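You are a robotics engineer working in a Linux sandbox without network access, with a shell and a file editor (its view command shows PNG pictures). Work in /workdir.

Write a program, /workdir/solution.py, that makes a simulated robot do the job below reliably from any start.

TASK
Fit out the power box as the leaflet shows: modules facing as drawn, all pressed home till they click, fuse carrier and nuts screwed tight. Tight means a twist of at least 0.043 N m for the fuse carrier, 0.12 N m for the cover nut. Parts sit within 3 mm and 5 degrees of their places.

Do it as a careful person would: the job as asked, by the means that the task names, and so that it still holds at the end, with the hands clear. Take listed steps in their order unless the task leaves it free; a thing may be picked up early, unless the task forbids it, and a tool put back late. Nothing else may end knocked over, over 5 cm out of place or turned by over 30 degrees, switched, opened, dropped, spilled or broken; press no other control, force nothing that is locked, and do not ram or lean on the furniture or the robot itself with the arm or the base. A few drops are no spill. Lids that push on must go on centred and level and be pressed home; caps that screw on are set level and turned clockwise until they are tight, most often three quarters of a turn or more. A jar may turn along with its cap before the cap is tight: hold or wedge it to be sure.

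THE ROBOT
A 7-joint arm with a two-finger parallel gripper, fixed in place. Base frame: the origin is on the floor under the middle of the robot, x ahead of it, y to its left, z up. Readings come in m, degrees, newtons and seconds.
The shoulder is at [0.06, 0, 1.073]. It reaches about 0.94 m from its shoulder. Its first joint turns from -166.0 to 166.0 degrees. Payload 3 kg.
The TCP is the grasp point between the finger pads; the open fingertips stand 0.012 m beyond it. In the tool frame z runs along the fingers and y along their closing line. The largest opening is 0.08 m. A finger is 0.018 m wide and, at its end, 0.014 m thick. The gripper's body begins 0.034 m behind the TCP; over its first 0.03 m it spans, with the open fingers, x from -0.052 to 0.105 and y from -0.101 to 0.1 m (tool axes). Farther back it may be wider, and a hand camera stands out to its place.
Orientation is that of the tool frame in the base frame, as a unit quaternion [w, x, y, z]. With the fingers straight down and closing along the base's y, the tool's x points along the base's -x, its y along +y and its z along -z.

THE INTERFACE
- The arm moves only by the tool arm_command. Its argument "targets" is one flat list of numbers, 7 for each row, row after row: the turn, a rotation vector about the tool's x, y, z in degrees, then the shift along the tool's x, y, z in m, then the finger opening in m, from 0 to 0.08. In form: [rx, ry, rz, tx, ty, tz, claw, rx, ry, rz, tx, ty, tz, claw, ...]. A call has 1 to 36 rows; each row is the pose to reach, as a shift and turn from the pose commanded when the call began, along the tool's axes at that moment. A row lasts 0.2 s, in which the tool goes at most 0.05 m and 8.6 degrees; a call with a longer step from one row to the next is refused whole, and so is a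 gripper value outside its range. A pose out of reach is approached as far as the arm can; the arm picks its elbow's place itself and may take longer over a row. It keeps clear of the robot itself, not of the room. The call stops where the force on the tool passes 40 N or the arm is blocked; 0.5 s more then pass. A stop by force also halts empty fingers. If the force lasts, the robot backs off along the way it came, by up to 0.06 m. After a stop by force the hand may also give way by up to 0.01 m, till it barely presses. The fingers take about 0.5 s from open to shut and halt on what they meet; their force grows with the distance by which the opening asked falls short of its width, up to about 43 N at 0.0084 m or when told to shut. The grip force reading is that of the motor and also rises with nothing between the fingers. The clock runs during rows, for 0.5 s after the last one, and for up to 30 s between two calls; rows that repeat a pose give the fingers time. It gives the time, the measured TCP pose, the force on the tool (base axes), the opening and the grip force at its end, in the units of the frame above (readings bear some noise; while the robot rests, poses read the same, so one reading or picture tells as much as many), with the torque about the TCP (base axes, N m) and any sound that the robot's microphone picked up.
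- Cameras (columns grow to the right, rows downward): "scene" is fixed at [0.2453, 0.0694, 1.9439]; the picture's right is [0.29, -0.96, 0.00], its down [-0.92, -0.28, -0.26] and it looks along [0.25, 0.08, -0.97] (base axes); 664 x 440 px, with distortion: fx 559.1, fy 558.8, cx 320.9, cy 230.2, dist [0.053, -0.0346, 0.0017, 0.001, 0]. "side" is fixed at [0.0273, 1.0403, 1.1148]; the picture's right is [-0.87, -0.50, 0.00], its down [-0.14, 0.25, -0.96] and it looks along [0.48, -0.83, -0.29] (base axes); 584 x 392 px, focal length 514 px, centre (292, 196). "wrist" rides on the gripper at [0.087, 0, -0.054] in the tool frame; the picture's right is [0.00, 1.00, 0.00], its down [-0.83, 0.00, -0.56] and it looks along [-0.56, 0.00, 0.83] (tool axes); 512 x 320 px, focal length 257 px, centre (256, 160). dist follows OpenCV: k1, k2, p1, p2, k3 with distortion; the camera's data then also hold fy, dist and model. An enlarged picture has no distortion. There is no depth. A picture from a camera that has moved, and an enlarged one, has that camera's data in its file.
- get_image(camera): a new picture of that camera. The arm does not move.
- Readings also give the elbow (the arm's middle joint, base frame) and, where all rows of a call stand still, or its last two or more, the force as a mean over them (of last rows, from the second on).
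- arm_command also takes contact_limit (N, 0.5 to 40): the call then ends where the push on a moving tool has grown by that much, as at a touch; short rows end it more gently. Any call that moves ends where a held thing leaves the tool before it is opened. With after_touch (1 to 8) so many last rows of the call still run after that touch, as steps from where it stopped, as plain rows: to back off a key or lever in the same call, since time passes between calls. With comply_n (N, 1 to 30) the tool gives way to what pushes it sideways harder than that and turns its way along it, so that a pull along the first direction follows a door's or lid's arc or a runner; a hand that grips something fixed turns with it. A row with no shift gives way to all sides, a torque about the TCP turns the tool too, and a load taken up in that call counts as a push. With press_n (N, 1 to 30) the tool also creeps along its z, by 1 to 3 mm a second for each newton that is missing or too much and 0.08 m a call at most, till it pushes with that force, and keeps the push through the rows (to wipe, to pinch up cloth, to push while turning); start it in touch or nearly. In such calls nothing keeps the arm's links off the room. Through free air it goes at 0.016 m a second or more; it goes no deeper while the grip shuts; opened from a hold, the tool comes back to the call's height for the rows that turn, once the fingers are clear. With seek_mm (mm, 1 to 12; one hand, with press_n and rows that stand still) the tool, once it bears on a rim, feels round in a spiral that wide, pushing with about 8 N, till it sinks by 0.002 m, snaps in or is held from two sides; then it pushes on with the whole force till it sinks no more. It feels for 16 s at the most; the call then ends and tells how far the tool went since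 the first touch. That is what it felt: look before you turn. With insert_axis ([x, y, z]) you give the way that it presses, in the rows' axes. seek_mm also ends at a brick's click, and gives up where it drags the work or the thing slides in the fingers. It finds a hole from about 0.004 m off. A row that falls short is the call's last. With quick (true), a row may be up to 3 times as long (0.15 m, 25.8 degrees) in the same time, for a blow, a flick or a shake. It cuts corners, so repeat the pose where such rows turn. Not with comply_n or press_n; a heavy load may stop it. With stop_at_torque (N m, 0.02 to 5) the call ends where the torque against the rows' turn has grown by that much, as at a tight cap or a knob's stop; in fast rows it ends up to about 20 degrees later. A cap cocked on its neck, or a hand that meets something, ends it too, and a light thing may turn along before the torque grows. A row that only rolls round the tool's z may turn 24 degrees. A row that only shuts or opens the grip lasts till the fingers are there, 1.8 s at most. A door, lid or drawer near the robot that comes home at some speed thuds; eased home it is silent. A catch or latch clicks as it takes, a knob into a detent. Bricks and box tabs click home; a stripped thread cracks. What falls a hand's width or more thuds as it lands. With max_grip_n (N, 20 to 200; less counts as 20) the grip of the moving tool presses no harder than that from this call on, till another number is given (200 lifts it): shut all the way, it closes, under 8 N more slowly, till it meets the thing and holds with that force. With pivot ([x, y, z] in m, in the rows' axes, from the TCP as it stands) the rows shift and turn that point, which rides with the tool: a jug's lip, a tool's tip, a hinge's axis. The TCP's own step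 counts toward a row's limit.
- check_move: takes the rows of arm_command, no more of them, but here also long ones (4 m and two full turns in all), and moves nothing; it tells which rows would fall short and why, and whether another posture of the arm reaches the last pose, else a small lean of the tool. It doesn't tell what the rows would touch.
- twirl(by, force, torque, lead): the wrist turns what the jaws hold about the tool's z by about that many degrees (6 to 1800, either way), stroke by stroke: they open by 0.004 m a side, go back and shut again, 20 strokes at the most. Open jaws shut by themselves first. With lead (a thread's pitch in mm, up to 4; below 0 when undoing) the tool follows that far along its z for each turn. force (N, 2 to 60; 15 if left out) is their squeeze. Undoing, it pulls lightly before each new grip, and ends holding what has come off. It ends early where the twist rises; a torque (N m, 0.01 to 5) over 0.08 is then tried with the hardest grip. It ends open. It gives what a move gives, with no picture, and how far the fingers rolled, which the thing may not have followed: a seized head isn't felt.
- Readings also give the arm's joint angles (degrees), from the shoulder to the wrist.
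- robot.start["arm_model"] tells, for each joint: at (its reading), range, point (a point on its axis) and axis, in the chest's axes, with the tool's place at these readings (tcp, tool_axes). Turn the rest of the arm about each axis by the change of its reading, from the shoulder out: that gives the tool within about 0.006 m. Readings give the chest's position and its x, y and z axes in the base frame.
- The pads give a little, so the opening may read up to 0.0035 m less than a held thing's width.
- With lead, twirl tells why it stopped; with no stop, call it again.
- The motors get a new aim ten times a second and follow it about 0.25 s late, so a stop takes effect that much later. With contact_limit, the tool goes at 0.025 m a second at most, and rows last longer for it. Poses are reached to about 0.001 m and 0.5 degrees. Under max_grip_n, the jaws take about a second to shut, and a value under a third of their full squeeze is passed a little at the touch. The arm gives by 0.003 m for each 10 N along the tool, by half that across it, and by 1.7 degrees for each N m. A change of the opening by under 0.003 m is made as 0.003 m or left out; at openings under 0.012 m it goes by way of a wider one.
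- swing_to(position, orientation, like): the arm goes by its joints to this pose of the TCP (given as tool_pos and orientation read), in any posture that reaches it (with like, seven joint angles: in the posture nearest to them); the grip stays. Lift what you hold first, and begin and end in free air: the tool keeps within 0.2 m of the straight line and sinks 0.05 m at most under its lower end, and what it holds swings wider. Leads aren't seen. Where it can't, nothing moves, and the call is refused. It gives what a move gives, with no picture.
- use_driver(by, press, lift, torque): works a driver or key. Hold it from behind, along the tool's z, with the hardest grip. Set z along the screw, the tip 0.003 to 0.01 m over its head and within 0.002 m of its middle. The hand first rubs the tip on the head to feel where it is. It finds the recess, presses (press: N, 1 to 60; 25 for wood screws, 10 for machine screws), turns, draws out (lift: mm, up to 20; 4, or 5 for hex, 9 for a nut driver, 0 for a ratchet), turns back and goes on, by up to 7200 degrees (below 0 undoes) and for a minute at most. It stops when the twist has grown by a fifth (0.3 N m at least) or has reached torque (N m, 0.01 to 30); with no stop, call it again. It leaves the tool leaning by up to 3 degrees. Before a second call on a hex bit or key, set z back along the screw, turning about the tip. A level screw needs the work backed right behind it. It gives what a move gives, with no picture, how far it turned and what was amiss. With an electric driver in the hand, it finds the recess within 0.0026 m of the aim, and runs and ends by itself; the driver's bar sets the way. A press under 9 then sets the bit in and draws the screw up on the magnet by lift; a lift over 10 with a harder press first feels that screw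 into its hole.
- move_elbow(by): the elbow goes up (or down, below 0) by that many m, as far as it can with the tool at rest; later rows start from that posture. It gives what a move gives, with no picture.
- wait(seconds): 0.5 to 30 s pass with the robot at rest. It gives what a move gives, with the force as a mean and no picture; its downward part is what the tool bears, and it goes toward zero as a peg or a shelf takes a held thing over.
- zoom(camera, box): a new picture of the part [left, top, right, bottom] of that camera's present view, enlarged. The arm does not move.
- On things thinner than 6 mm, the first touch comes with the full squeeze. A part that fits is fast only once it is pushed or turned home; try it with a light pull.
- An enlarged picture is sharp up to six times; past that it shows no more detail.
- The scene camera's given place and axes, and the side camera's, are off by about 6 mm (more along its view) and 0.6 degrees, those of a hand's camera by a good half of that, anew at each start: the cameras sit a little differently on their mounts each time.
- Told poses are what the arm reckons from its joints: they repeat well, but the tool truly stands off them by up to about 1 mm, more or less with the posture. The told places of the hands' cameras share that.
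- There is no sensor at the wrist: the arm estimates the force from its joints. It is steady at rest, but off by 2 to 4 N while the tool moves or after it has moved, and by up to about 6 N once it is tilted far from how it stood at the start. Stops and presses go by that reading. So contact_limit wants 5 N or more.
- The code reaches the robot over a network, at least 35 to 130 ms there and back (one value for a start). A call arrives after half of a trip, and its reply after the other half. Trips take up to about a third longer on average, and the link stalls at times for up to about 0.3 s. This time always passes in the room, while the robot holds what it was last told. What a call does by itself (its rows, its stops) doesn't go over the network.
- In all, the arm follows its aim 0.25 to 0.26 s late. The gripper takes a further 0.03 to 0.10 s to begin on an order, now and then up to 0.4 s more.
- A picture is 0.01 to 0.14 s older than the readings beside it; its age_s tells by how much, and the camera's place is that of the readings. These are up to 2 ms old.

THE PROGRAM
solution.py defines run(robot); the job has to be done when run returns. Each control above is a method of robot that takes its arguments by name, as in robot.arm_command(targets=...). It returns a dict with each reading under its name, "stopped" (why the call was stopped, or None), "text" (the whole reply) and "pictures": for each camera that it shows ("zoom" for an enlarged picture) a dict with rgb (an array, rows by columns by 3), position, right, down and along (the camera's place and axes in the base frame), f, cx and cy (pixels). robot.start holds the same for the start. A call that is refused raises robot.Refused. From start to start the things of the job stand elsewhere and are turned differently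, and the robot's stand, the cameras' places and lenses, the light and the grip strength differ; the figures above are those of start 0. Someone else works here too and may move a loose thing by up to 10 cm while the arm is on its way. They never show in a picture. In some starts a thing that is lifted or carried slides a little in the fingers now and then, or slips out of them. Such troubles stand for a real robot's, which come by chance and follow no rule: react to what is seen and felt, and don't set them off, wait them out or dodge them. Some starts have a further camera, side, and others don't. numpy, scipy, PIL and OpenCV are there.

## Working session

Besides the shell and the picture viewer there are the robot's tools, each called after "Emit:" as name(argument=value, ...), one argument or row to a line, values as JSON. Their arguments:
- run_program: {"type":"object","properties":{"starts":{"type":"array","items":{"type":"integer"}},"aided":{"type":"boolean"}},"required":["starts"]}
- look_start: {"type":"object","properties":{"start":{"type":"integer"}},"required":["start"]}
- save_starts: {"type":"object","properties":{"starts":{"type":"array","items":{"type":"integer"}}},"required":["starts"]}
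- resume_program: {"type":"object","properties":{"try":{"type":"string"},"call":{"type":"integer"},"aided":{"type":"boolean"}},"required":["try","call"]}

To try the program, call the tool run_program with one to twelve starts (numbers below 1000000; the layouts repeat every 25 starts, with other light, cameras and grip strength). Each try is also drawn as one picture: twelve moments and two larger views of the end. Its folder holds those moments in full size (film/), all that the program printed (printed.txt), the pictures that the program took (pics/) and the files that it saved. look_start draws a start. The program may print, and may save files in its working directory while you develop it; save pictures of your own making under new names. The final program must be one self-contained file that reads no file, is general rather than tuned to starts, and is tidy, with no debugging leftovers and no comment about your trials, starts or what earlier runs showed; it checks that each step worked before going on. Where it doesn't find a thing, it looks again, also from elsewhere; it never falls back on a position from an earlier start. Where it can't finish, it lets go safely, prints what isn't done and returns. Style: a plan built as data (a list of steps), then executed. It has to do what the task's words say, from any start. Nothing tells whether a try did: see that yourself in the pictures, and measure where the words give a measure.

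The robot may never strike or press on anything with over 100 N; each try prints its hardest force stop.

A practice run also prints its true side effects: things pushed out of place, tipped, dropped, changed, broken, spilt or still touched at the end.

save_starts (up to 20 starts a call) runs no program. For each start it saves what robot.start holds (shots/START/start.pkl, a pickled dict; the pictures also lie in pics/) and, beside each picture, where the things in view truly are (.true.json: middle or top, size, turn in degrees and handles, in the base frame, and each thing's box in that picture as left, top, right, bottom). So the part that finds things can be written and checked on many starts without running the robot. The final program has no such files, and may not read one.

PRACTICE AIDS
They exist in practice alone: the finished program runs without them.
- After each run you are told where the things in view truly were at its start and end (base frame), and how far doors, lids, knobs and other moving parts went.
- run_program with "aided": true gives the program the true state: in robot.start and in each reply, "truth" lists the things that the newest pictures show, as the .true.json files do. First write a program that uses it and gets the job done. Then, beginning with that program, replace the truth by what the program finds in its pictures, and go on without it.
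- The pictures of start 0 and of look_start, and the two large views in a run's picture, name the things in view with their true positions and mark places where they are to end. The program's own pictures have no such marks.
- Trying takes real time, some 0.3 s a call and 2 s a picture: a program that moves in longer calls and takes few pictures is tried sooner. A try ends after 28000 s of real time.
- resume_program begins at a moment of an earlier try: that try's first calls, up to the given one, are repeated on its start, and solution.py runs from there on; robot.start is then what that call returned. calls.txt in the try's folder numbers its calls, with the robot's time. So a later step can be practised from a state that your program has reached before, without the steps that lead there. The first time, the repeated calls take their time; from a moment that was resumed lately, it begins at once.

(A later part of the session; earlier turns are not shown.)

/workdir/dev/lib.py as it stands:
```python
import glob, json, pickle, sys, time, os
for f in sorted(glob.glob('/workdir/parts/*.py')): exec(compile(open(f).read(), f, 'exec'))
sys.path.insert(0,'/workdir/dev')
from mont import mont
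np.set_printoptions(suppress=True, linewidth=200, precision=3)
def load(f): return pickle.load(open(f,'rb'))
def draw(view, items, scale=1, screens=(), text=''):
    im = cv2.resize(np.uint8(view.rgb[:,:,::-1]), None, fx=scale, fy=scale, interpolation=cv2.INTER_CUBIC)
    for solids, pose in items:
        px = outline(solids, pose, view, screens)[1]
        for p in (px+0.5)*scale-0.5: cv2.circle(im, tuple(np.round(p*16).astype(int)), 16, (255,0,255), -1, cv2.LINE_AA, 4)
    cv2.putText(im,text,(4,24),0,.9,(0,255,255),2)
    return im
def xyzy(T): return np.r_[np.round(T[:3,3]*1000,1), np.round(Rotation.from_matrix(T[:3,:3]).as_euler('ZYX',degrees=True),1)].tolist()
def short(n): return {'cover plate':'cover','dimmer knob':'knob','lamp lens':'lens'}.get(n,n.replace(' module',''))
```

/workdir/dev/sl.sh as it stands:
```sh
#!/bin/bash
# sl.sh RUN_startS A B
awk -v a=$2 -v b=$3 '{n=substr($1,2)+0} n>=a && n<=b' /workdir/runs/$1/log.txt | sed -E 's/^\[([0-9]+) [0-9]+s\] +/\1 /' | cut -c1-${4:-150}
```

```bash
cd /workdir && cat parts/i_fitting.py; dev/sl.sh 032_start54 280 335 200
```

```text
# ---------------------------------------------------------------- fitting

TRIES = 10


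@dataclass
class Step:
    """A part and its place from the box. Over that place it may meet a rim at the height entry, and is in under sunk."""
    kind: str
    place: np.ndarray
    entry: float
    sunk: float
    finish: str
    torque: float = 0.0
    lead: float = 0.0


class Fitter(Handler):
    """Mounts parts on the box."""

    entered = None      # the part that is in its place but not yet known to be fast
    setbacks = 0        # how many troubles there were since it went in

    def sight_box(self, view):
        """The box's pose as it shows in a view, by its own edges and those of the parts on it."""
        mounted = [thing for thing in self.things if thing.mounted and thing.kind in GRIP_HEIGHTS]
        solids = BOX_TOP + [solid.moved(inv(self.box) @ thing.pose) for thing in mounted for solid in thing.solids if solid.paint != "body"]
        screens = fingers(self.arm.pose, self.arm.width)
        if self.held:
            screens.append(Thing("cover's bars" if self.held.kind == "cover" else self.held.kind, self.arm.pose @ self.held.pose))
        return refine(solids, self.box, view, (.002, .002, .002, .004, .004, .008), (5, 4, 3, 2), screens)[0]

    def align(self, seat, height):
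        """Holds the part some height over its seat (from the box), as seen together; gives the tool's pose when seated."""
        for _ in range(4):
            self.look_in_hand(self.hand_view())
            tool = self.sight_box(self.view()) @ seat @ inv(self.held.pose)
            off, angle = (tool - self.arm.pose)[:3, 3] + [0, 0, height], apart(tool, self.arm.pose)[1]
            if norm(off[:2]) < 0.0006 and angle < 1:
                break
            self.arm.glide(up(height) @ tool, rest=2)
        return tool

    def over(self, tool):
        """How much higher the tool is than a pose."""
        return (self.arm.pose - tool)[2, 3]

    def insert(self, step):
        """Brings the held part to its place and lets it in; gives the tool's pose at which it will be home."""
        way = self.delivery(step.kind, self.held.pose, self.arm.width, self.box @ step.place)
        if way is None:
            raise Trouble(f"the {step.kind} can't reach its place as it is held")
        pose, above, _ = way
        self.travel(up(HOVER) @ pose @ inv(self.held.pose), above)
        self.look_in_hand(view := self.hand_view())
        if not faces_right(Thing(step.kind, self.arm.pose @ self.held.pose), view, self.screens()):
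            raise Trouble(f"the {step.kind} faces the wrong way in the hand")
        self.arm.glide(up(step.entry + 0.007) @ pose @ inv(self.held.pose), rest=2, contact_limit=12)
        tool = self.align(inv(self.box) @ pose, step.entry + 0.007)
        short = shortfall(step.kind, self.held.pose)
        if short > step.sunk - 0.001 or pitch_of(tool) < -63:
            raise Trouble(f"the {step.kind} has slid too far between the jaws")
        sunk = min(step.sunk, short + 0.003) if short > 0.003 else step.sunk
        self.arm.heard = ""
        self.arm.touch(up(short or -0.001) @ tool)
        if self.over(tool) > sunk:
            self.check_hold()
            self.arm.move(self.arm.pose, rest=4, press_n=9, seek_mm=4, insert_axis=(-self.arm.pose[2, :3]).tolist())
        self.check_hold()
        if self.over(tool) > step.sunk or norm((self.arm.pose - tool)[:2, 3]) > 0.0045:
            raise Trouble(f"the {step.kind} didn't go into its place")
        self.entered, self.held, self.setbacks = Thing(step.kind, pose, mounted=True), None, 0
        self.things.append(self.entered)
        if short > 0.0005 or tool[2, 2] > -0.995:
            self.let_go(0.008)
            return None
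        return tool

    def reach_over(self, height, opening):
        """Goes over the entered part, ready to come straight down to a height on it; gives that tool pose."""
        part = self.entered
        tools = part.pose @ up(height - GRIP_HEIGHTS[part.kind]) @ upright_grips(part.kind)
        ways = [(tool, *way) for tool in tools if (way := self.approach(tool, opening, part))]
        if not ways:
            raise Trouble(f"the {part.kind} can't be reached in its place")
        tool, above, _ = min(ways, key=lambda way: way[2] + apart(self.arm.pose, way[0])[1] / 300)
        self.travel(up(HOVER) @ tool, above)
        self.arm.opening = opening
        self.arm.glide(up(0.03) @ tool, rest=2)
        return tool

    def press_home(self):
        """Pushes ever harder until the part clicks, and lets go of it."""
        for force in (15, 22, 30, 30):
            if not self.arm.clicked:
                self.arm.move(self.arm.pose, rest=6, press_n=force)
        for _ in range(5):
            if not self.arm.clicked and self.arm.move(up(-0.001) @ self.arm.pose, rest=1):
                break
        self.let_go(0.008)

    def snap(self, step, tool):
        """Presses the part home with the grip that brought it; failing that, with the shut fingertips on its top."""
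        if tool is not None:
            self.press_home()
        if not self.arm.clicked:
            self.arm.touch(up(-0.002) @ self.reach_over(CORNERS[step.kind][:, 2].max() + 0.012, 0.0))
            self.press_home()
        if not self.arm.clicked:
            raise Trouble(f"the {step.kind} didn't click")

    def screw(self, step, tool):
        """Runs the part down its thread until it takes the twist asked for, and turns on a little for a margin."""
        if tool is None:
            width = np.ptp(CORNERS[step.kind][:, 0])
            tool = self.reach_over(GRIP_HEIGHTS[step.kind], width + 0.012)
            self.arm.touch(up(0.004) @ tool)
            self.arm.grip(0)
            if abs(self.arm.width - width) > 0.004:
                self.forget_entered()
                raise Trouble(f"the {step.kind} is no longer in its place")
        self.arm.move(self.arm.pose, rest=4, press_n=5)
        for by, lead in ((360, step.lead), *[(1080, step.lead / 4)] * 3):
            if self.arm.twirl(by, step.torque, lead):
                break
            self.arm.glide(up(0.0015 - self.over(tool)) @ self.arm.pose, step=0.004)
        else:
            raise Trouble(f"the {step.kind} didn't come tight")
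        self.arm.twirl(45, 1.5 * step.torque, step.lead / 4)
        self.let_go(0)

    def lay(self, step, tool):
        if tool is not None:
            self.let_go(0.008)

    def sight_entered(self):
        """Whether the entered part is to be seen at its place, and whether it sits right there."""
        part = self.entered
        view, others = self.view(part.middle, part.radius + 0.03), self.screens(part)
        pose = self.sight_box(view) @ inv(self.box) @ part.pose
        guesses = [Thing(part.kind, fit(part.solids, up(height) @ pose, view, others, (.002, .002, .002, .03, .03, .03), (2, 1.2, 0)))
                   for height in (0, 0.004, 0.008)]
        seen = likeliest(guesses, view, others)
        if seen.likelihood < guesses[0].likelihood + 120:
            seen = guesses[0]
        there, (distance, angle) = seen.likelihood > -150, apart(pose, seen.pose)
        return there, there and distance < 0.0035 and angle < 5 and faces_right(seen, view, others)

    def forget_entered(self):
        self.things.remove(self.entered)
        self.entered = None

    def fit_part(self, step):
        """One try at a step, from where an earlier one left it."""
        tool = None
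        if self.entered is None:
            self.fetch(step.kind, self.box @ step.place)
            tool = self.insert(step)
        getattr(self, step.finish)(step, tool)
        if not self.sight_entered()[1]:
            raise Trouble(f"the {step.kind} doesn't sit in its place")
        self.entered = None
        self.wanted.remove(step.kind)
        self.shunned, self.surveys = [], 0

    def recover(self):
        """Frees the hand and looks round anew; a pushed-in part that gives trouble twice is to be taken out again."""
        self.withdraw()
        if self.entered:
            self.setbacks += 1
            if not self.sight_entered()[0] or self.setbacks > 1 and self.entered.kind not in ("carrier", "nut"):
                self.forget_entered()
        if self.entered is None and len(self.things) > 3:
            self.survey()

    def persist(self, name, action):
        """Does something, and after a trouble tries it again; tells whether it worked."""
        for attempt in range(TRIES):
            try:
                if attempt:
                    self.recover()
                action()
                return True
            except Exception as trouble:        # a fit that breaks down on an odd picture is a trouble, too
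                print(f"{name}, try {attempt + 1}: {trouble}")
                self.shunned.append(self.goal)
        return False


PLAN = [
    *[Step(kind, place, .020, .0165, "snap") for kind, place in zip(("socket", "switch", "socket", "switch", "dimmer"), BACK_ROW)],
    *[Step(kind, place, .020, .0165, "snap") for kind, place in
      zip(("fuse", "blank", "main switch", "lamp", "charger", "charger", "data", "data"), FRONT_ROW)],
    Step("carrier", FRONT_ROW[0] @ up(.012), .022, .012, "screw", torque=0.043, lead=2.0),
    Step("lens", FRONT_ROW[3] @ up(.012), .006, .0038, "snap"),
    Step("knob", BACK_ROW[4] @ up(.012), .009, .006, "snap"),
    Step("cover", np.eye(4), .017, .004, "lay"),
    *[Step("nut", stud @ up(.008), .009, .007, "screw", torque=0.12, lead=0.8) for stud in STUDS],
]


def carry_out(fitter, steps):
    """Takes the steps in their order, and tells which are left undone."""
    steps = list(steps)
    while steps and fitter.persist(steps[0].kind, lambda: fitter.fit_part(steps[0])):
        steps.pop(0)
    return steps


def run(robot):
    fitter = Fitter(Arm(robot), [step.kind for step in PLAN])
    undone = carry_out(fitter, PLAN) if fitter.persist("looking round", fitter.look_round) else PLAN
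    fitter.persist("clearing the hand", fitter.stand_clear)
    print("Not done: " + ", ".join(step.kind for step in undone) if undone else "The power box is fitted out.")
281 in hand [-0.7, -0.2, 14.3, 179.7, 0.2, -179.6] moved [-0.3 -0.3 -0.3] [-0.  -0.6 -0.1] gain 102
282 box seen [0.8, -0.1, -0.1, 0.0, 0.1, -0.1]
283 touch short by 11.8 [ 0.   0.9 -1. ]
284 press 15  [ 0.2  0.  -8.5] [ 1.4 -2.2 11. ]
285 > arm_command  | snap
285 press 22  [ 0.   0.4 -2.9] [-1.5 -6.9 26.2]
286 ease [-1.5 -6.9 26.2] [ 3.  -0.5  9.4] 0.0
289 box seen [0.6, 0.2, -0.2, 0.0, 0.1, -0.0]
289 CONFIRM main switch 6936 (np.True_, np.True_) [ 1.   0.7 -0.6] [-0.   0.1  0. ]
289 STEP 8 lamp real 699
294 SWING FAILED [-56.5  44.8  99.5 157.6 -89.9  38.1  63.3] [-57.4  46.8  94.8 161.6 -99.7  39.2  68.5] swing_to was refused: it found no way there; nothing moved
294 SWING FAILED [-55.3  43.8 104.5 153.5 -80.3  38.9  58.4] [-57.4  46.8  94.8 161.6 -99.7  39.2  68.5] swing_to was refused: it found no way there; nothing moved
294 SWING FAILED [-55.3  43.8 104.5 153.5 -80.3  38.9  58.4] [ -59.5   49.9   85.1  169.7 -119.1   39.5   78.5] swing_to was refused: it found no way there; nothing moved
294 lamp, try 1: swing_to was refused: it found no way there; nothing moved
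294 WITHDRAW None 0.0521 [22.6, -86.1, 144.7, -82.4, 24.4, -178.7]
300 saw cover 32620 [331.8, -19.1, -45.0, 176.1, 0.0, 0.0] 
300 saw rack 37108 [271.4, -168.9, -17.0, 180.0, 0.0, 0.0] 
301 saw nut 1054 [361.4, -168.9, -16.9, 45.1, -0.0, -0.0] 
302 saw nut 1106 [316.3, -168.9, -17.0, 45.1, -0.0, -0.0] 
303 saw lens 747 [226.6, -168.4, -17.0, 45.0, -0.0, -0.0] 
304 saw knob 1079 [181.5, -168.3, -17.1, 45.4, -0.1, -0.0] 
305 saw charger 5943 [-72.6, -154.4, -34.2, 109.8, 81.1, 0.5] 
306 saw lamp 5986 [28.3, -171.2, -34.1, -82.6, 81.0, -0.1] 
307 saw carrier 1013 [164.1, 87.9, -36.9, -10.0, 89.9, -7.8] 
310 saw data 6289 [-167.1, -163.9, -34.2, 93.8, -81.0, 0.2] 
311 saw data 5996 [-321.7, -207.4, -34.3, -116.8, 81.0, -0.4] 
312 saw charger 5291 [-151.1, -81.7, -34.2, -112.5, 81.2, 0.0] 
314 SURVEY () missing []
314 STEP 8 lamp real 750
317 SWING FAILED [-56.5  45.5  99.7 157.7 -90.3  38.9  63.5] [ -57.3   47.2   94.7  161.6 -100.1   39.5   68.7] swing_to was refused: it found no way there; nothing moved
317 SWING FAILED [-55.1  44.7 104.4 153.6 -81.1  39.7  58.8] [ -57.3   47.2   94.7  161.6 -100.1   39.5   68.7] swing_to was refused: it found no way there; nothing moved
317 SWING FAILED [-55.1  44.7 104.4 153.6 -81.1  39.7  58.8] [ -59.5   49.7   85.1  169.7 -119.    39.3   78.5] swing_to was refused: it found no way there; nothing moved
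317 lamp, try 2: swing_to was refused: it found no way there; nothing moved
317 WITHDRAW None 0.08 [22.0, -86.7, 145.3, -82.4, 24.5, -178.7]
323 saw cover 34440 [331.8, -18.8, -45.0, 176.2, 0.0, 0.0] 
323 saw rack 37042 [271.5, -168.4, -17.0, 179.7, 0.0, 0.0] 
324 saw nut 1082 [361.4, -168.8, -16.9, 45.1, -0.0, -0.0] 
325 saw nut 1098 [316.6, -168.6, -17.0, 45.1, -0.0, -0.0] 
326 saw lens 781 [226.6, -168.2, -17.0, 45.1, -0.0, -0.0] 
327 saw knob 1035 [181.3, -168.3, -17.1, 45.3, -0.0, -0.0] 
328 saw carrier 1017 [164.1, 87.9, -36.9, -5.8, 89.8, -3.6] 
329 saw knob -344 [319.1, 263.8, -29.0, 45.1, -0.0, 180.0] REJECTED
332 saw charger 6027 [-71.8, -154.8, -34.2, 109.3, 81.2, -0.1] 
333 saw data 5329 [-167.0, -164.2, -34.2, 94.5, -80.8, 0.3] 
334 saw charger 4544 [-151.0, -81.7, -34.2, -112.3, 81.0, 0.1] 
335 saw data 4916 [-321.5, -207.4, -34.3, -116.7, 81.0, -0.4] 
```

```bash
cd /workdir && dev/sl.sh 032_start54 289 600 220 | grep -v " saw " | head -100; cat dev/hooks.py
```

```text
289 box seen [0.6, 0.2, -0.2, 0.0, 0.1, -0.0]
289 CONFIRM main switch 6936 (np.True_, np.True_) [ 1.   0.7 -0.6] [-0.   0.1  0. ]
289 STEP 8 lamp real 699
294 SWING FAILED [-56.5  44.8  99.5 157.6 -89.9  38.1  63.3] [-57.4  46.8  94.8 161.6 -99.7  39.2  68.5] swing_to was refused: it found no way there; nothing moved
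294 SWING FAILED [-55.3  43.8 104.5 153.5 -80.3  38.9  58.4] [-57.4  46.8  94.8 161.6 -99.7  39.2  68.5] swing_to was refused: it found no way there; nothing moved
294 SWING FAILED [-55.3  43.8 104.5 153.5 -80.3  38.9  58.4] [ -59.5   49.9   85.1  169.7 -119.1   39.5   78.5] swing_to was refused: it found no way there; nothing moved
294 lamp, try 1: swing_to was refused: it found no way there; nothing moved
294 WITHDRAW None 0.0521 [22.6, -86.1, 144.7, -82.4, 24.4, -178.7]
314 SURVEY () missing []
314 STEP 8 lamp real 750
317 SWING FAILED [-56.5  45.5  99.7 157.7 -90.3  38.9  63.5] [ -57.3   47.2   94.7  161.6 -100.1   39.5   68.7] swing_to was refused: it found no way there; nothing moved
317 SWING FAILED [-55.1  44.7 104.4 153.6 -81.1  39.7  58.8] [ -57.3   47.2   94.7  161.6 -100.1   39.5   68.7] swing_to was refused: it found no way there; nothing moved
317 SWING FAILED [-55.1  44.7 104.4 153.6 -81.1  39.7  58.8] [ -59.5   49.7   85.1  169.7 -119.    39.3   78.5] swing_to was refused: it found no way there; nothing moved
317 lamp, try 2: swing_to was refused: it found no way there; nothing moved
317 WITHDRAW None 0.08 [22.0, -86.7, 145.3, -82.4, 24.5, -178.7]
344 SURVEY () missing []
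344 STEP 8 lamp real 826
347 SWING FAILED [-61.5  49.5  94.4 155.6 -91.4  37.2  53.2] [ -60.6   49.4   89.8  162.7 -105.2   38.1   65.8] swing_to was refused: it found no way there; nothing moved
347 SWING FAILED [-61.5  49.5  94.4 155.6 -91.4  37.2  53.2] [ -59.7   49.4   85.1  169.7 -119.1   38.9   78.5] swing_to was refused: it found no way there; nothing moved
347 lamp, try 3: swing_to was refused: it found no way there; nothing moved
347 WITHDRAW None 0.08 [79.9, -68.3, 142.0, -82.5, 25.2, -179.9]
380 SURVEY () missing []
380 STEP 8 lamp real 910
383 SWING FAILED [-39.6  56.   97.  155.7 -96.3  52.5  75.5] [ -49.8   53.8   90.8  162.8 -107.7   46.7   76.2] swing_to was refused: it found no way there; nothing moved
383 SWING FAILED [-39.6  56.   97.  155.7 -96.3  52.5  75.5] [ -60.1   51.7   84.6  170.  -119.2   40.8   77. ] swing_to was refused: it found no way there; nothing moved
383 lamp, try 4: swing_to was refused: it found no way there; nothing moved
383 WITHDRAW None 0.08 [-57.9, -95.8, 141.6, -82.2, 25.1, -179.9]
403 SURVEY () missing []
403 STEP 8 lamp real 966
406 SWING FAILED [-56.3  45.9  99.5 157.6 -90.3  39.7  63.8] [ -57.4   48.4   94.4  161.7 -100.1   40.6   68. ] swing_to was refused: it found no way there; nothing moved
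406 SWING FAILED [-55.   44.5 104.3 153.5 -81.   39.6  59.1] [ -57.4   48.4   94.4  161.7 -100.1   40.6   68. ] swing_to was refused: it found no way there; nothing moved
406 SWING FAILED [-55.   44.5 104.3 153.5 -81.   39.6  59.1] [ -59.9   52.3   84.6  170.  -119.1   41.6   77. ] swing_to was refused: it found no way there; nothing moved
406 lamp, try 5: swing_to was refused: it found no way there; nothing moved
406 WITHDRAW None 0.08 [23.2, -86.2, 144.6, -82.9, 24.3, -178.5]
433 SURVEY () missing []
433 STEP 8 lamp real 1032
436 SWING FAILED [-40.1  51.2  97.4 155.5 -94.8  48.2  76.2] [ -50.1   51.2   91.   162.7 -107.    44.2   76.6] swing_to was refused: it found no way there; nothing moved
436 SWING FAILED [-40.1  51.2  97.4 155.5 -94.8  48.2  76.2] [ -60.1   51.1   84.7  169.9 -119.2   40.2   77. ] swing_to was refused: it found no way there; nothing moved
436 lamp, try 6: swing_to was refused: it found no way there; nothing moved
436 WITHDRAW None 0.08 [-58.3, -94.9, 141.7, -82.3, 25.2, -179.9]
467 SURVEY () missing []
467 STEP 8 lamp real 1103
470 SWING FAILED [-61.3  49.2  94.5 155.4 -90.7  37.1  52.7] [ -60.4   49.3   89.8  162.5 -104.9   38.    65.6] swing_to was refused: it found no way there; nothing moved
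470 SWING FAILED [-61.3  49.2  94.5 155.4 -90.7  37.1  52.7] [ -59.6   49.4   85.1  169.7 -119.1   38.9   78.5] swing_to was refused: it found no way there; nothing moved
470 lamp, try 7: swing_to was refused: it found no way there; nothing moved
470 WITHDRAW None 0.08 [78.2, -67.7, 142.1, -82.2, 24.9, 180.0]
490 SURVEY () missing []
490 STEP 8 lamp real 1170
494 SWING FAILED [-56.6  45.   99.6 157.6 -90.3  38.7  63.4] [ -57.4   46.9   94.8  161.6 -100.    39.3   68.6] swing_to was refused: it found no way there; nothing moved
494 SWING FAILED [-55.3  44.1 104.5 153.6 -80.9  39.3  58.7] [ -57.4   46.9   94.8  161.6 -100.    39.3   68.6] swing_to was refused: it found no way there; nothing moved
494 SWING FAILED [-55.3  44.1 104.5 153.6 -80.9  39.3  58.7] [ -59.5   49.7   85.1  169.7 -119.1   39.3   78.5] swing_to was refused: it found no way there; nothing moved
494 lamp, try 8: swing_to was refused: it found no way there; nothing moved
494 WITHDRAW None 0.08 [23.3, -85.8, 144.7, -82.3, 24.5, -178.4]
520 SURVEY () missing []
520 STEP 8 lamp real 1228
523 SWING FAILED [-56.4  47.2  98.9 157.8 -91.4  39.9  63.2] [ -57.4   49.2   94.2  161.8 -100.7   41.    67.8] swing_to was refused: it found no way there; nothing moved
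523 SWING FAILED [-54.7  46.6 103.7 153.6 -82.3  41.   58.7] [ -57.4   49.2   94.2  161.8 -100.7   41.    67.8] swing_to was refused: it found no way there; nothing moved
523 SWING FAILED [-54.7  46.6 103.7 153.6 -82.3  41.   58.7] [ -60.1   51.7   84.6  170.  -119.2   40.9   77. ] swing_to was refused: it found no way there; nothing moved
523 lamp, try 9: swing_to was refused: it found no way there; nothing moved
523 WITHDRAW None 0.08 [24.2, -86.6, 144.2, -82.3, 24.6, -178.9]
553 SURVEY () missing []
553 STEP 8 lamp real 1293
556 SWING FAILED [-61.4  51.9  94.3 155.6 -92.2  39.   52. ] [ -60.9   52.1   89.3  162.8 -105.7   39.9   63.8] swing_to was refused: it found no way there; nothing moved
556 SWING FAILED [-61.4  51.9  94.3 155.6 -92.2  39.   52. ] [ -60.3   52.3   84.3  170.  -119.2   40.9   75.5] swing_to was refused: it found no way there; nothing moved
556 lamp, try 10: swing_to was refused: it found no way there; nothing moved
556 WITHDRAW None 0.08 [79.0, -68.4, 142.8, -81.4, 25.2, -179.8]
561 Not done: lamp, charger, charger, data, data, carrier, lens, knob, cover, nut, nut
561 END real 1305


# ================================================================ development hooks
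import pickle, time, os, traceback, base64
np.set_printoptions(suppress=True, linewidth=200, precision=1)
LOG = open('log.txt', 'w'); DEV = dict(calls=0, pics=0, f=None, t0=time.time())
say = print
def print(*a):
    f = DEV['f']; say('[%d %.0fs]' % (DEV['calls'], f.arm.reading['time'] if f else 0), *a, file=LOG, flush=True)
def xyzy(T): return np.r_[np.round(T[:3,3]*1000,1), np.round(Rotation.from_matrix(T[:3,:3]).as_euler('ZYX',degrees=True),1)].tolist()
def wrap(cls, name, after=None, before=None):
    old = getattr(cls, name)
    def new(self, *a, **k):
        m = before(self, *a, **k) if before else None
        r = old(self, *a, **k)
        if after: after(self, r, m, *a, **k)
        return r
    setattr(cls, name, new)
def overlay(view, items, text, screens=()):
    im = np.uint8(view.rgb[:, :, ::-1]).copy()
    for solids, pose in items:
        for p in outline(solids, pose, view, screens)[1]: cv2.circle(im, tuple(np.round(p*16).astype(int)), 12, (255,0,255), -1, cv2.LINE_AA, 4)
    cv2.putText(im, '%d %s' % (DEV['calls'], text), (4, 20), 0, .7, (0,255,255), 2)
    cv2.imwrite('o%04d_%s.jpg' % (DEV['calls'], text.split()[0]), im)
def _call(self, r, m, control, **k):
    DEV['calls'] += 1; t = self.reading['text']; head = t[:t.find('time:')].strip().replace('\n', ' ')
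    if head or self.reading.get('heard'): print('     >', control, head[:260], '|', self.reading.get('heard') or '')
wrap(Arm, 'call', _call)
def _pic(self, r, m, *a):
    DEV['calls'] += 1; f = DEV['f']
    if KEEP: pickle.dump(dict(r, tool=self.pose, width=self.width, mount=f.mount, tint=f.tint, box=f.box, things=[(t.kind, t.pose, t.mounted) for t in f.things], held=f.held and (f.held.kind, f.held.pose)), open('p%04d.pkl' % DEV['calls'], 'wb'))
wrap(Arm, 'picture', _pic)
def _view(self, r, m, *a): DEV['view'] = r
wrap(Bench, 'view', _view)
def _note(self, r, m, thing, *a):
    if thing.kind not in ('cover', 'rack') or r:
        print('   saw', thing.kind, round(thing.likelihood), xyzy(inv(self.box) @ thing.pose), '' if r else 'REJECTED')
        overlay(DEV['view'], [(thing.solids, thing.pose)], 'saw %s %d' % (thing.kind, thing.likelihood), self.screens(thing))
wrap(Bench, 'note', _note)
wrap(Bench, 'locate_box', lambda s, r, m: print('box', xyzy(s.box), 'mount', xyzy(s.mount)))
wrap(Bench, 'survey', lambda s, r, m, *a: print('SURVEY', a, 'missing', [k for k in set(s.wanted) if sum(t.kind == k and not t.mounted for t in s.things) < s.wanted.count(k)]))
def _hand(self, r, m, view):
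    d = change(self.held.pose @ inv(m), np.eye(4)); sc = fingers(self.arm.pose, self.arm.width + .002)
    print('   in hand', xyzy(inv(self.held.pose)), 'moved', -d[:3]*1000, -np.degrees(d[3:]), 'gain %.0f' % edge_gain(self.held.solids, self.arm.pose @ self.held.pose, view, sc))
    overlay(view, [(self.held.solids, self.arm.pose @ self.held.pose)], 'hand', sc)
wrap(Handler, 'look_in_hand', _hand, lambda s, v: s.held.pose.copy())
wrap(Handler, 'pick', lambda s, r, m, part, g: print('  picked', part.kind, 'width %.1f of %.1f' % (s.arm.width*1000, g.width*1000), 'pitch %.0f cost %.1f' % (np.degrees(np.arctan2(g.tool[2,0], -g.tool[2,2])), g.cost)))
wrap(Handler, 'set_down', lambda s, r, m, pose: print('  set down', xyzy(inv(s.box) @ pose), 'pitch %.0f' % np.degrees(np.arctan2(s.arm.pose[2,0], -s.arm.pose[2,2]))))
def _sight(self, r, m, view):
    print('   box seen', xyzy(inv(self.box) @ r))
    overlay(view, [(BOX_TOP + [s.moved(inv(self.box) @ t.pose) for t in self.things if t.mounted and t.kind in GRIP_HEIGHTS for s in t.solids], r)], 'box', fingers(self.arm.pose, self.arm.width) + ([Thing(self.held.kind, self.arm.pose @ self.held.pose)] if self.held else []))
wrap(Fitter, 'sight_box', _sight)
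def _state(self, step):
    print('STEP', [i for i, s in enumerate(PLAN) if s is step][0], step.kind, 'real %.0f' % (time.time() - DEV['t0']))
    st = {k: v for k, v in self.__dict__.items() if k not in ('arm', 'things', 'held')}
    st = {k: v for k, v in st.items() if k != 'entered'}
    if not os.path.exists('state%02d.pkl' % [i for i, s in enumerate(PLAN) if s is step][0]): pickle.dump((st, [dict(t.__dict__) for t in self.things], self.arm.opening, DEV['calls']), open('state%02d.pkl' % [i for i, s in enumerate(PLAN) if s is step][0], 'wb'))
wrap(Fitter, 'fit_part', before=_state)
def _touch(self, r, m, pose, step=0): print('   touch short by %.1f' % ((self.pose - pose)[2, 3] * 1000), self.force - self.idle)
wrap(Arm, 'touch', _touch)
wrap(Arm, 'ease', lambda s, r, m: print('   ease', m[0], s.force - s.idle, '%.1f' % ((s.pose - m[1])[2, 3] * 1000)), lambda s: (s.force - s.idle, s.pose))
def _move(self, r, m, pose, step=0, rest=0, **k):
    if 'press_n' in k: print('   press', k['press_n'], 'SEEK' * ('seek_mm' in k), (self.pose - m)[:3, 3] * 1000, self.force - self.idle)
wrap(Arm, 'move', _move, lambda s, *a, **k: s.pose)
wrap(Arm, 'twirl', lambda s, r, m, *a: print('   twirl', a, 'sank %.1f' % ((m - s.pose)[2, 3] * 1000), s.reading['fingers rolled'], r), lambda s, *a: s.pose)
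_lk = likeliest
def likeliest(*a):
    DEV['seen'] = _lk(*a); return DEV['seen']
_fr = faces_right
def faces_right(*a):
    keep = DEV.get('seen'); r = _fr(*a); DEV['seen'] = keep; return r
def _confirm(self, r, m):
    seen = DEV['seen']; view = DEV['view']; d = change(self.entered.pose, seen.pose)
    print('  CONFIRM' if r[1] else '  UNCONFIRMED', seen.kind, round(seen.likelihood), r, d[:3] * 1000, np.degrees(d[3:]))
    overlay(view, [(seen.solids, seen.pose)], 'done', self.screens(self.entered))
wrap(Fitter, 'sight_entered', _confirm)
wrap(Handler, 'withdraw', before=lambda s: print('  WITHDRAW', s.held and s.held.kind, s.arm.width, s.box is not None and xyzy(inv(s.box) @ s.arm.pose)))
_init = Bench.__init__
def _newinit(self, *a): _init(self, *a); DEV['f'] = self
Bench.__init__ = _newinit
def restore(robot, blob):
    st, things, opening, DEV['calls'] = pickle.loads(base64.b64decode(blob))
    f = Fitter(Arm(robot), []); f.__dict__.update(st); f.things = [Thing(**t) for t in things]; f.arm.opening = opening
    return f
_hh = is_open
def is_open(thing, view):
    r = _hh(thing, view); print('    hollowness', thing.kind, int(r)); return r
_sw = Arm.swing
def _swing(self, joints):
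    a, t = self.joints, self.reading['time']
    try: _sw(self, joints)
    except Trouble as e: print('     SWING FAILED', a, joints, e); raise
    if abs(self.joints - joints).max() > 25: print('     odd swing', a, joints, self.joints, '%.1f' % (self.reading['time'] - t))
Arm.swing = _swing
def traced(cls, name):
    old = getattr(cls, name)
    def new(self, *a):
        try: return old(self, *a)
        except Trouble: raise
        except Exception: print(traceback.format_exc()); raise
    setattr(cls, name, new)
for name in ('fit_part', 'recover', 'look_round', 'stand_clear'): traced(Fitter, name)
real_run = run
def run(robot):
    try: (dev_run if 'dev_run' in globals() else real_run)(robot)
    except Exception: print(traceback.format_exc()); say('CRASH', traceback.format_exc()[-300:])
    print('END real %.0f' % (time.time() - DEV['t0']))
KEEP = True
```

```bash
cd /workdir && cat dev/t5.py dev/t14.py dev/res.py; ls runs | tail -30; grep -l "SWING FAILED" runs/*/log.txt runs/*/*/log.txt 2>/dev/null | head -50
```

```text
exec(open('/workdir/dev/lib.py').read())
class FakeArm:
    def __init__(s): s.pose=shift(.4,0,1)@DOWN; s.width=.08; s.joints=posture(s.pose)
def state(run,k):
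    st,things,op,calls=load(f'/workdir/runs/{run}/state{k:02d}.pkl'); f=Fitter(FakeArm(),[]); f.__dict__.update(st); f.things=[Thing(**t) for t in things]; return f
def pitch(T): return round(np.degrees(np.arctan2(T[2,0],-T[2,2])))
if __name__=='__main__':
    f=state('017_start1',13); p=f.loose('carrier'); p.pose=shift(p.pose[:3,3])@Rz(heading(p.pose[:,2]))@Ry(p.tilt)
    t=time.time(); g,r=f.regrasp(p); print(g.width,g.opening,pitch(g.tool),g.cost,xyzy(inv(f.box)@r),time.time()-t)
    p.pose=r; t=time.time(); g=f.final_grasp(p,f.box@PLAN[13].place); print(g.width,pitch(g.tool),g.cost,time.time()-t)
exec(open('/workdir/dev/t5.py').read().split("if __name__")[0])
f=state('029_start16',10); p=f.loose('charger'); print(xyzy(p.pose))
f.arm.pose=f.box@shift(.0122,-.0394,.0999)@Rx(180); f.arm.joints=posture(f.arm.pose); f.arm.width=.052
f.arm.swing=lambda j: print('swing',j.round())
G=f.grasps(p,makeshift_grips(p),firm=False)
for g in G[:4]:
    t=time.time()
    try: f.travel(up(HOVER)@g.tool,g.above)
    except Trouble as e: print(e)
    print(time.time()-t)
import sys, base64, pickle
run, k = sys.argv[1], int(sys.argv[2]); body = sys.argv[3] if len(sys.argv) > 3 else f'    print("UNDONE", [s.kind for s in carry_out(f, PLAN[{k}:])])'
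raw = open(f'/workdir/runs/{run}/state{k:02d}.pkl', 'rb').read()
open('/workdir/dev/_resume.py', 'w').write(f'def dev_run(robot):\n    f = restore(robot, {base64.b64encode(raw)!r})\n{body}\n')
print('call', pickle.loads(raw)[3])
029_start19
029_start20
029_start21
029_start22
029_start24
030_start41
030_start42
030_start43
030_start44
030_start45
030_start46
030_start47
030_start48
030_start49
030_start50
030_start51
030_start52
031_start41
032_start53
032_start54
032_start55
032_start56
032_start57
032_start58
032_start59
032_start60
032_start61
032_start62
032_start63
032_start64
runs/024_start0/log.txt
runs/024_start14/log.txt
runs/024_start23/log.txt
runs/024_start24/log.txt
runs/024_start3/log.txt
runs/024_start9/log.txt
runs/025_start24/log.txt
runs/026_start4/log.txt
runs/026_start8/log.txt
runs/027_start4/log.txt
runs/029_start20/log.txt
runs/030_start42/log.txt
runs/030_start43/log.txt
runs/030_start46/log.txt
runs/030_start48/log.txt
runs/030_start52/log.txt
runs/032_start54/log.txt
runs/032_start61/log.txt
runs/032_start63/log.txt
```

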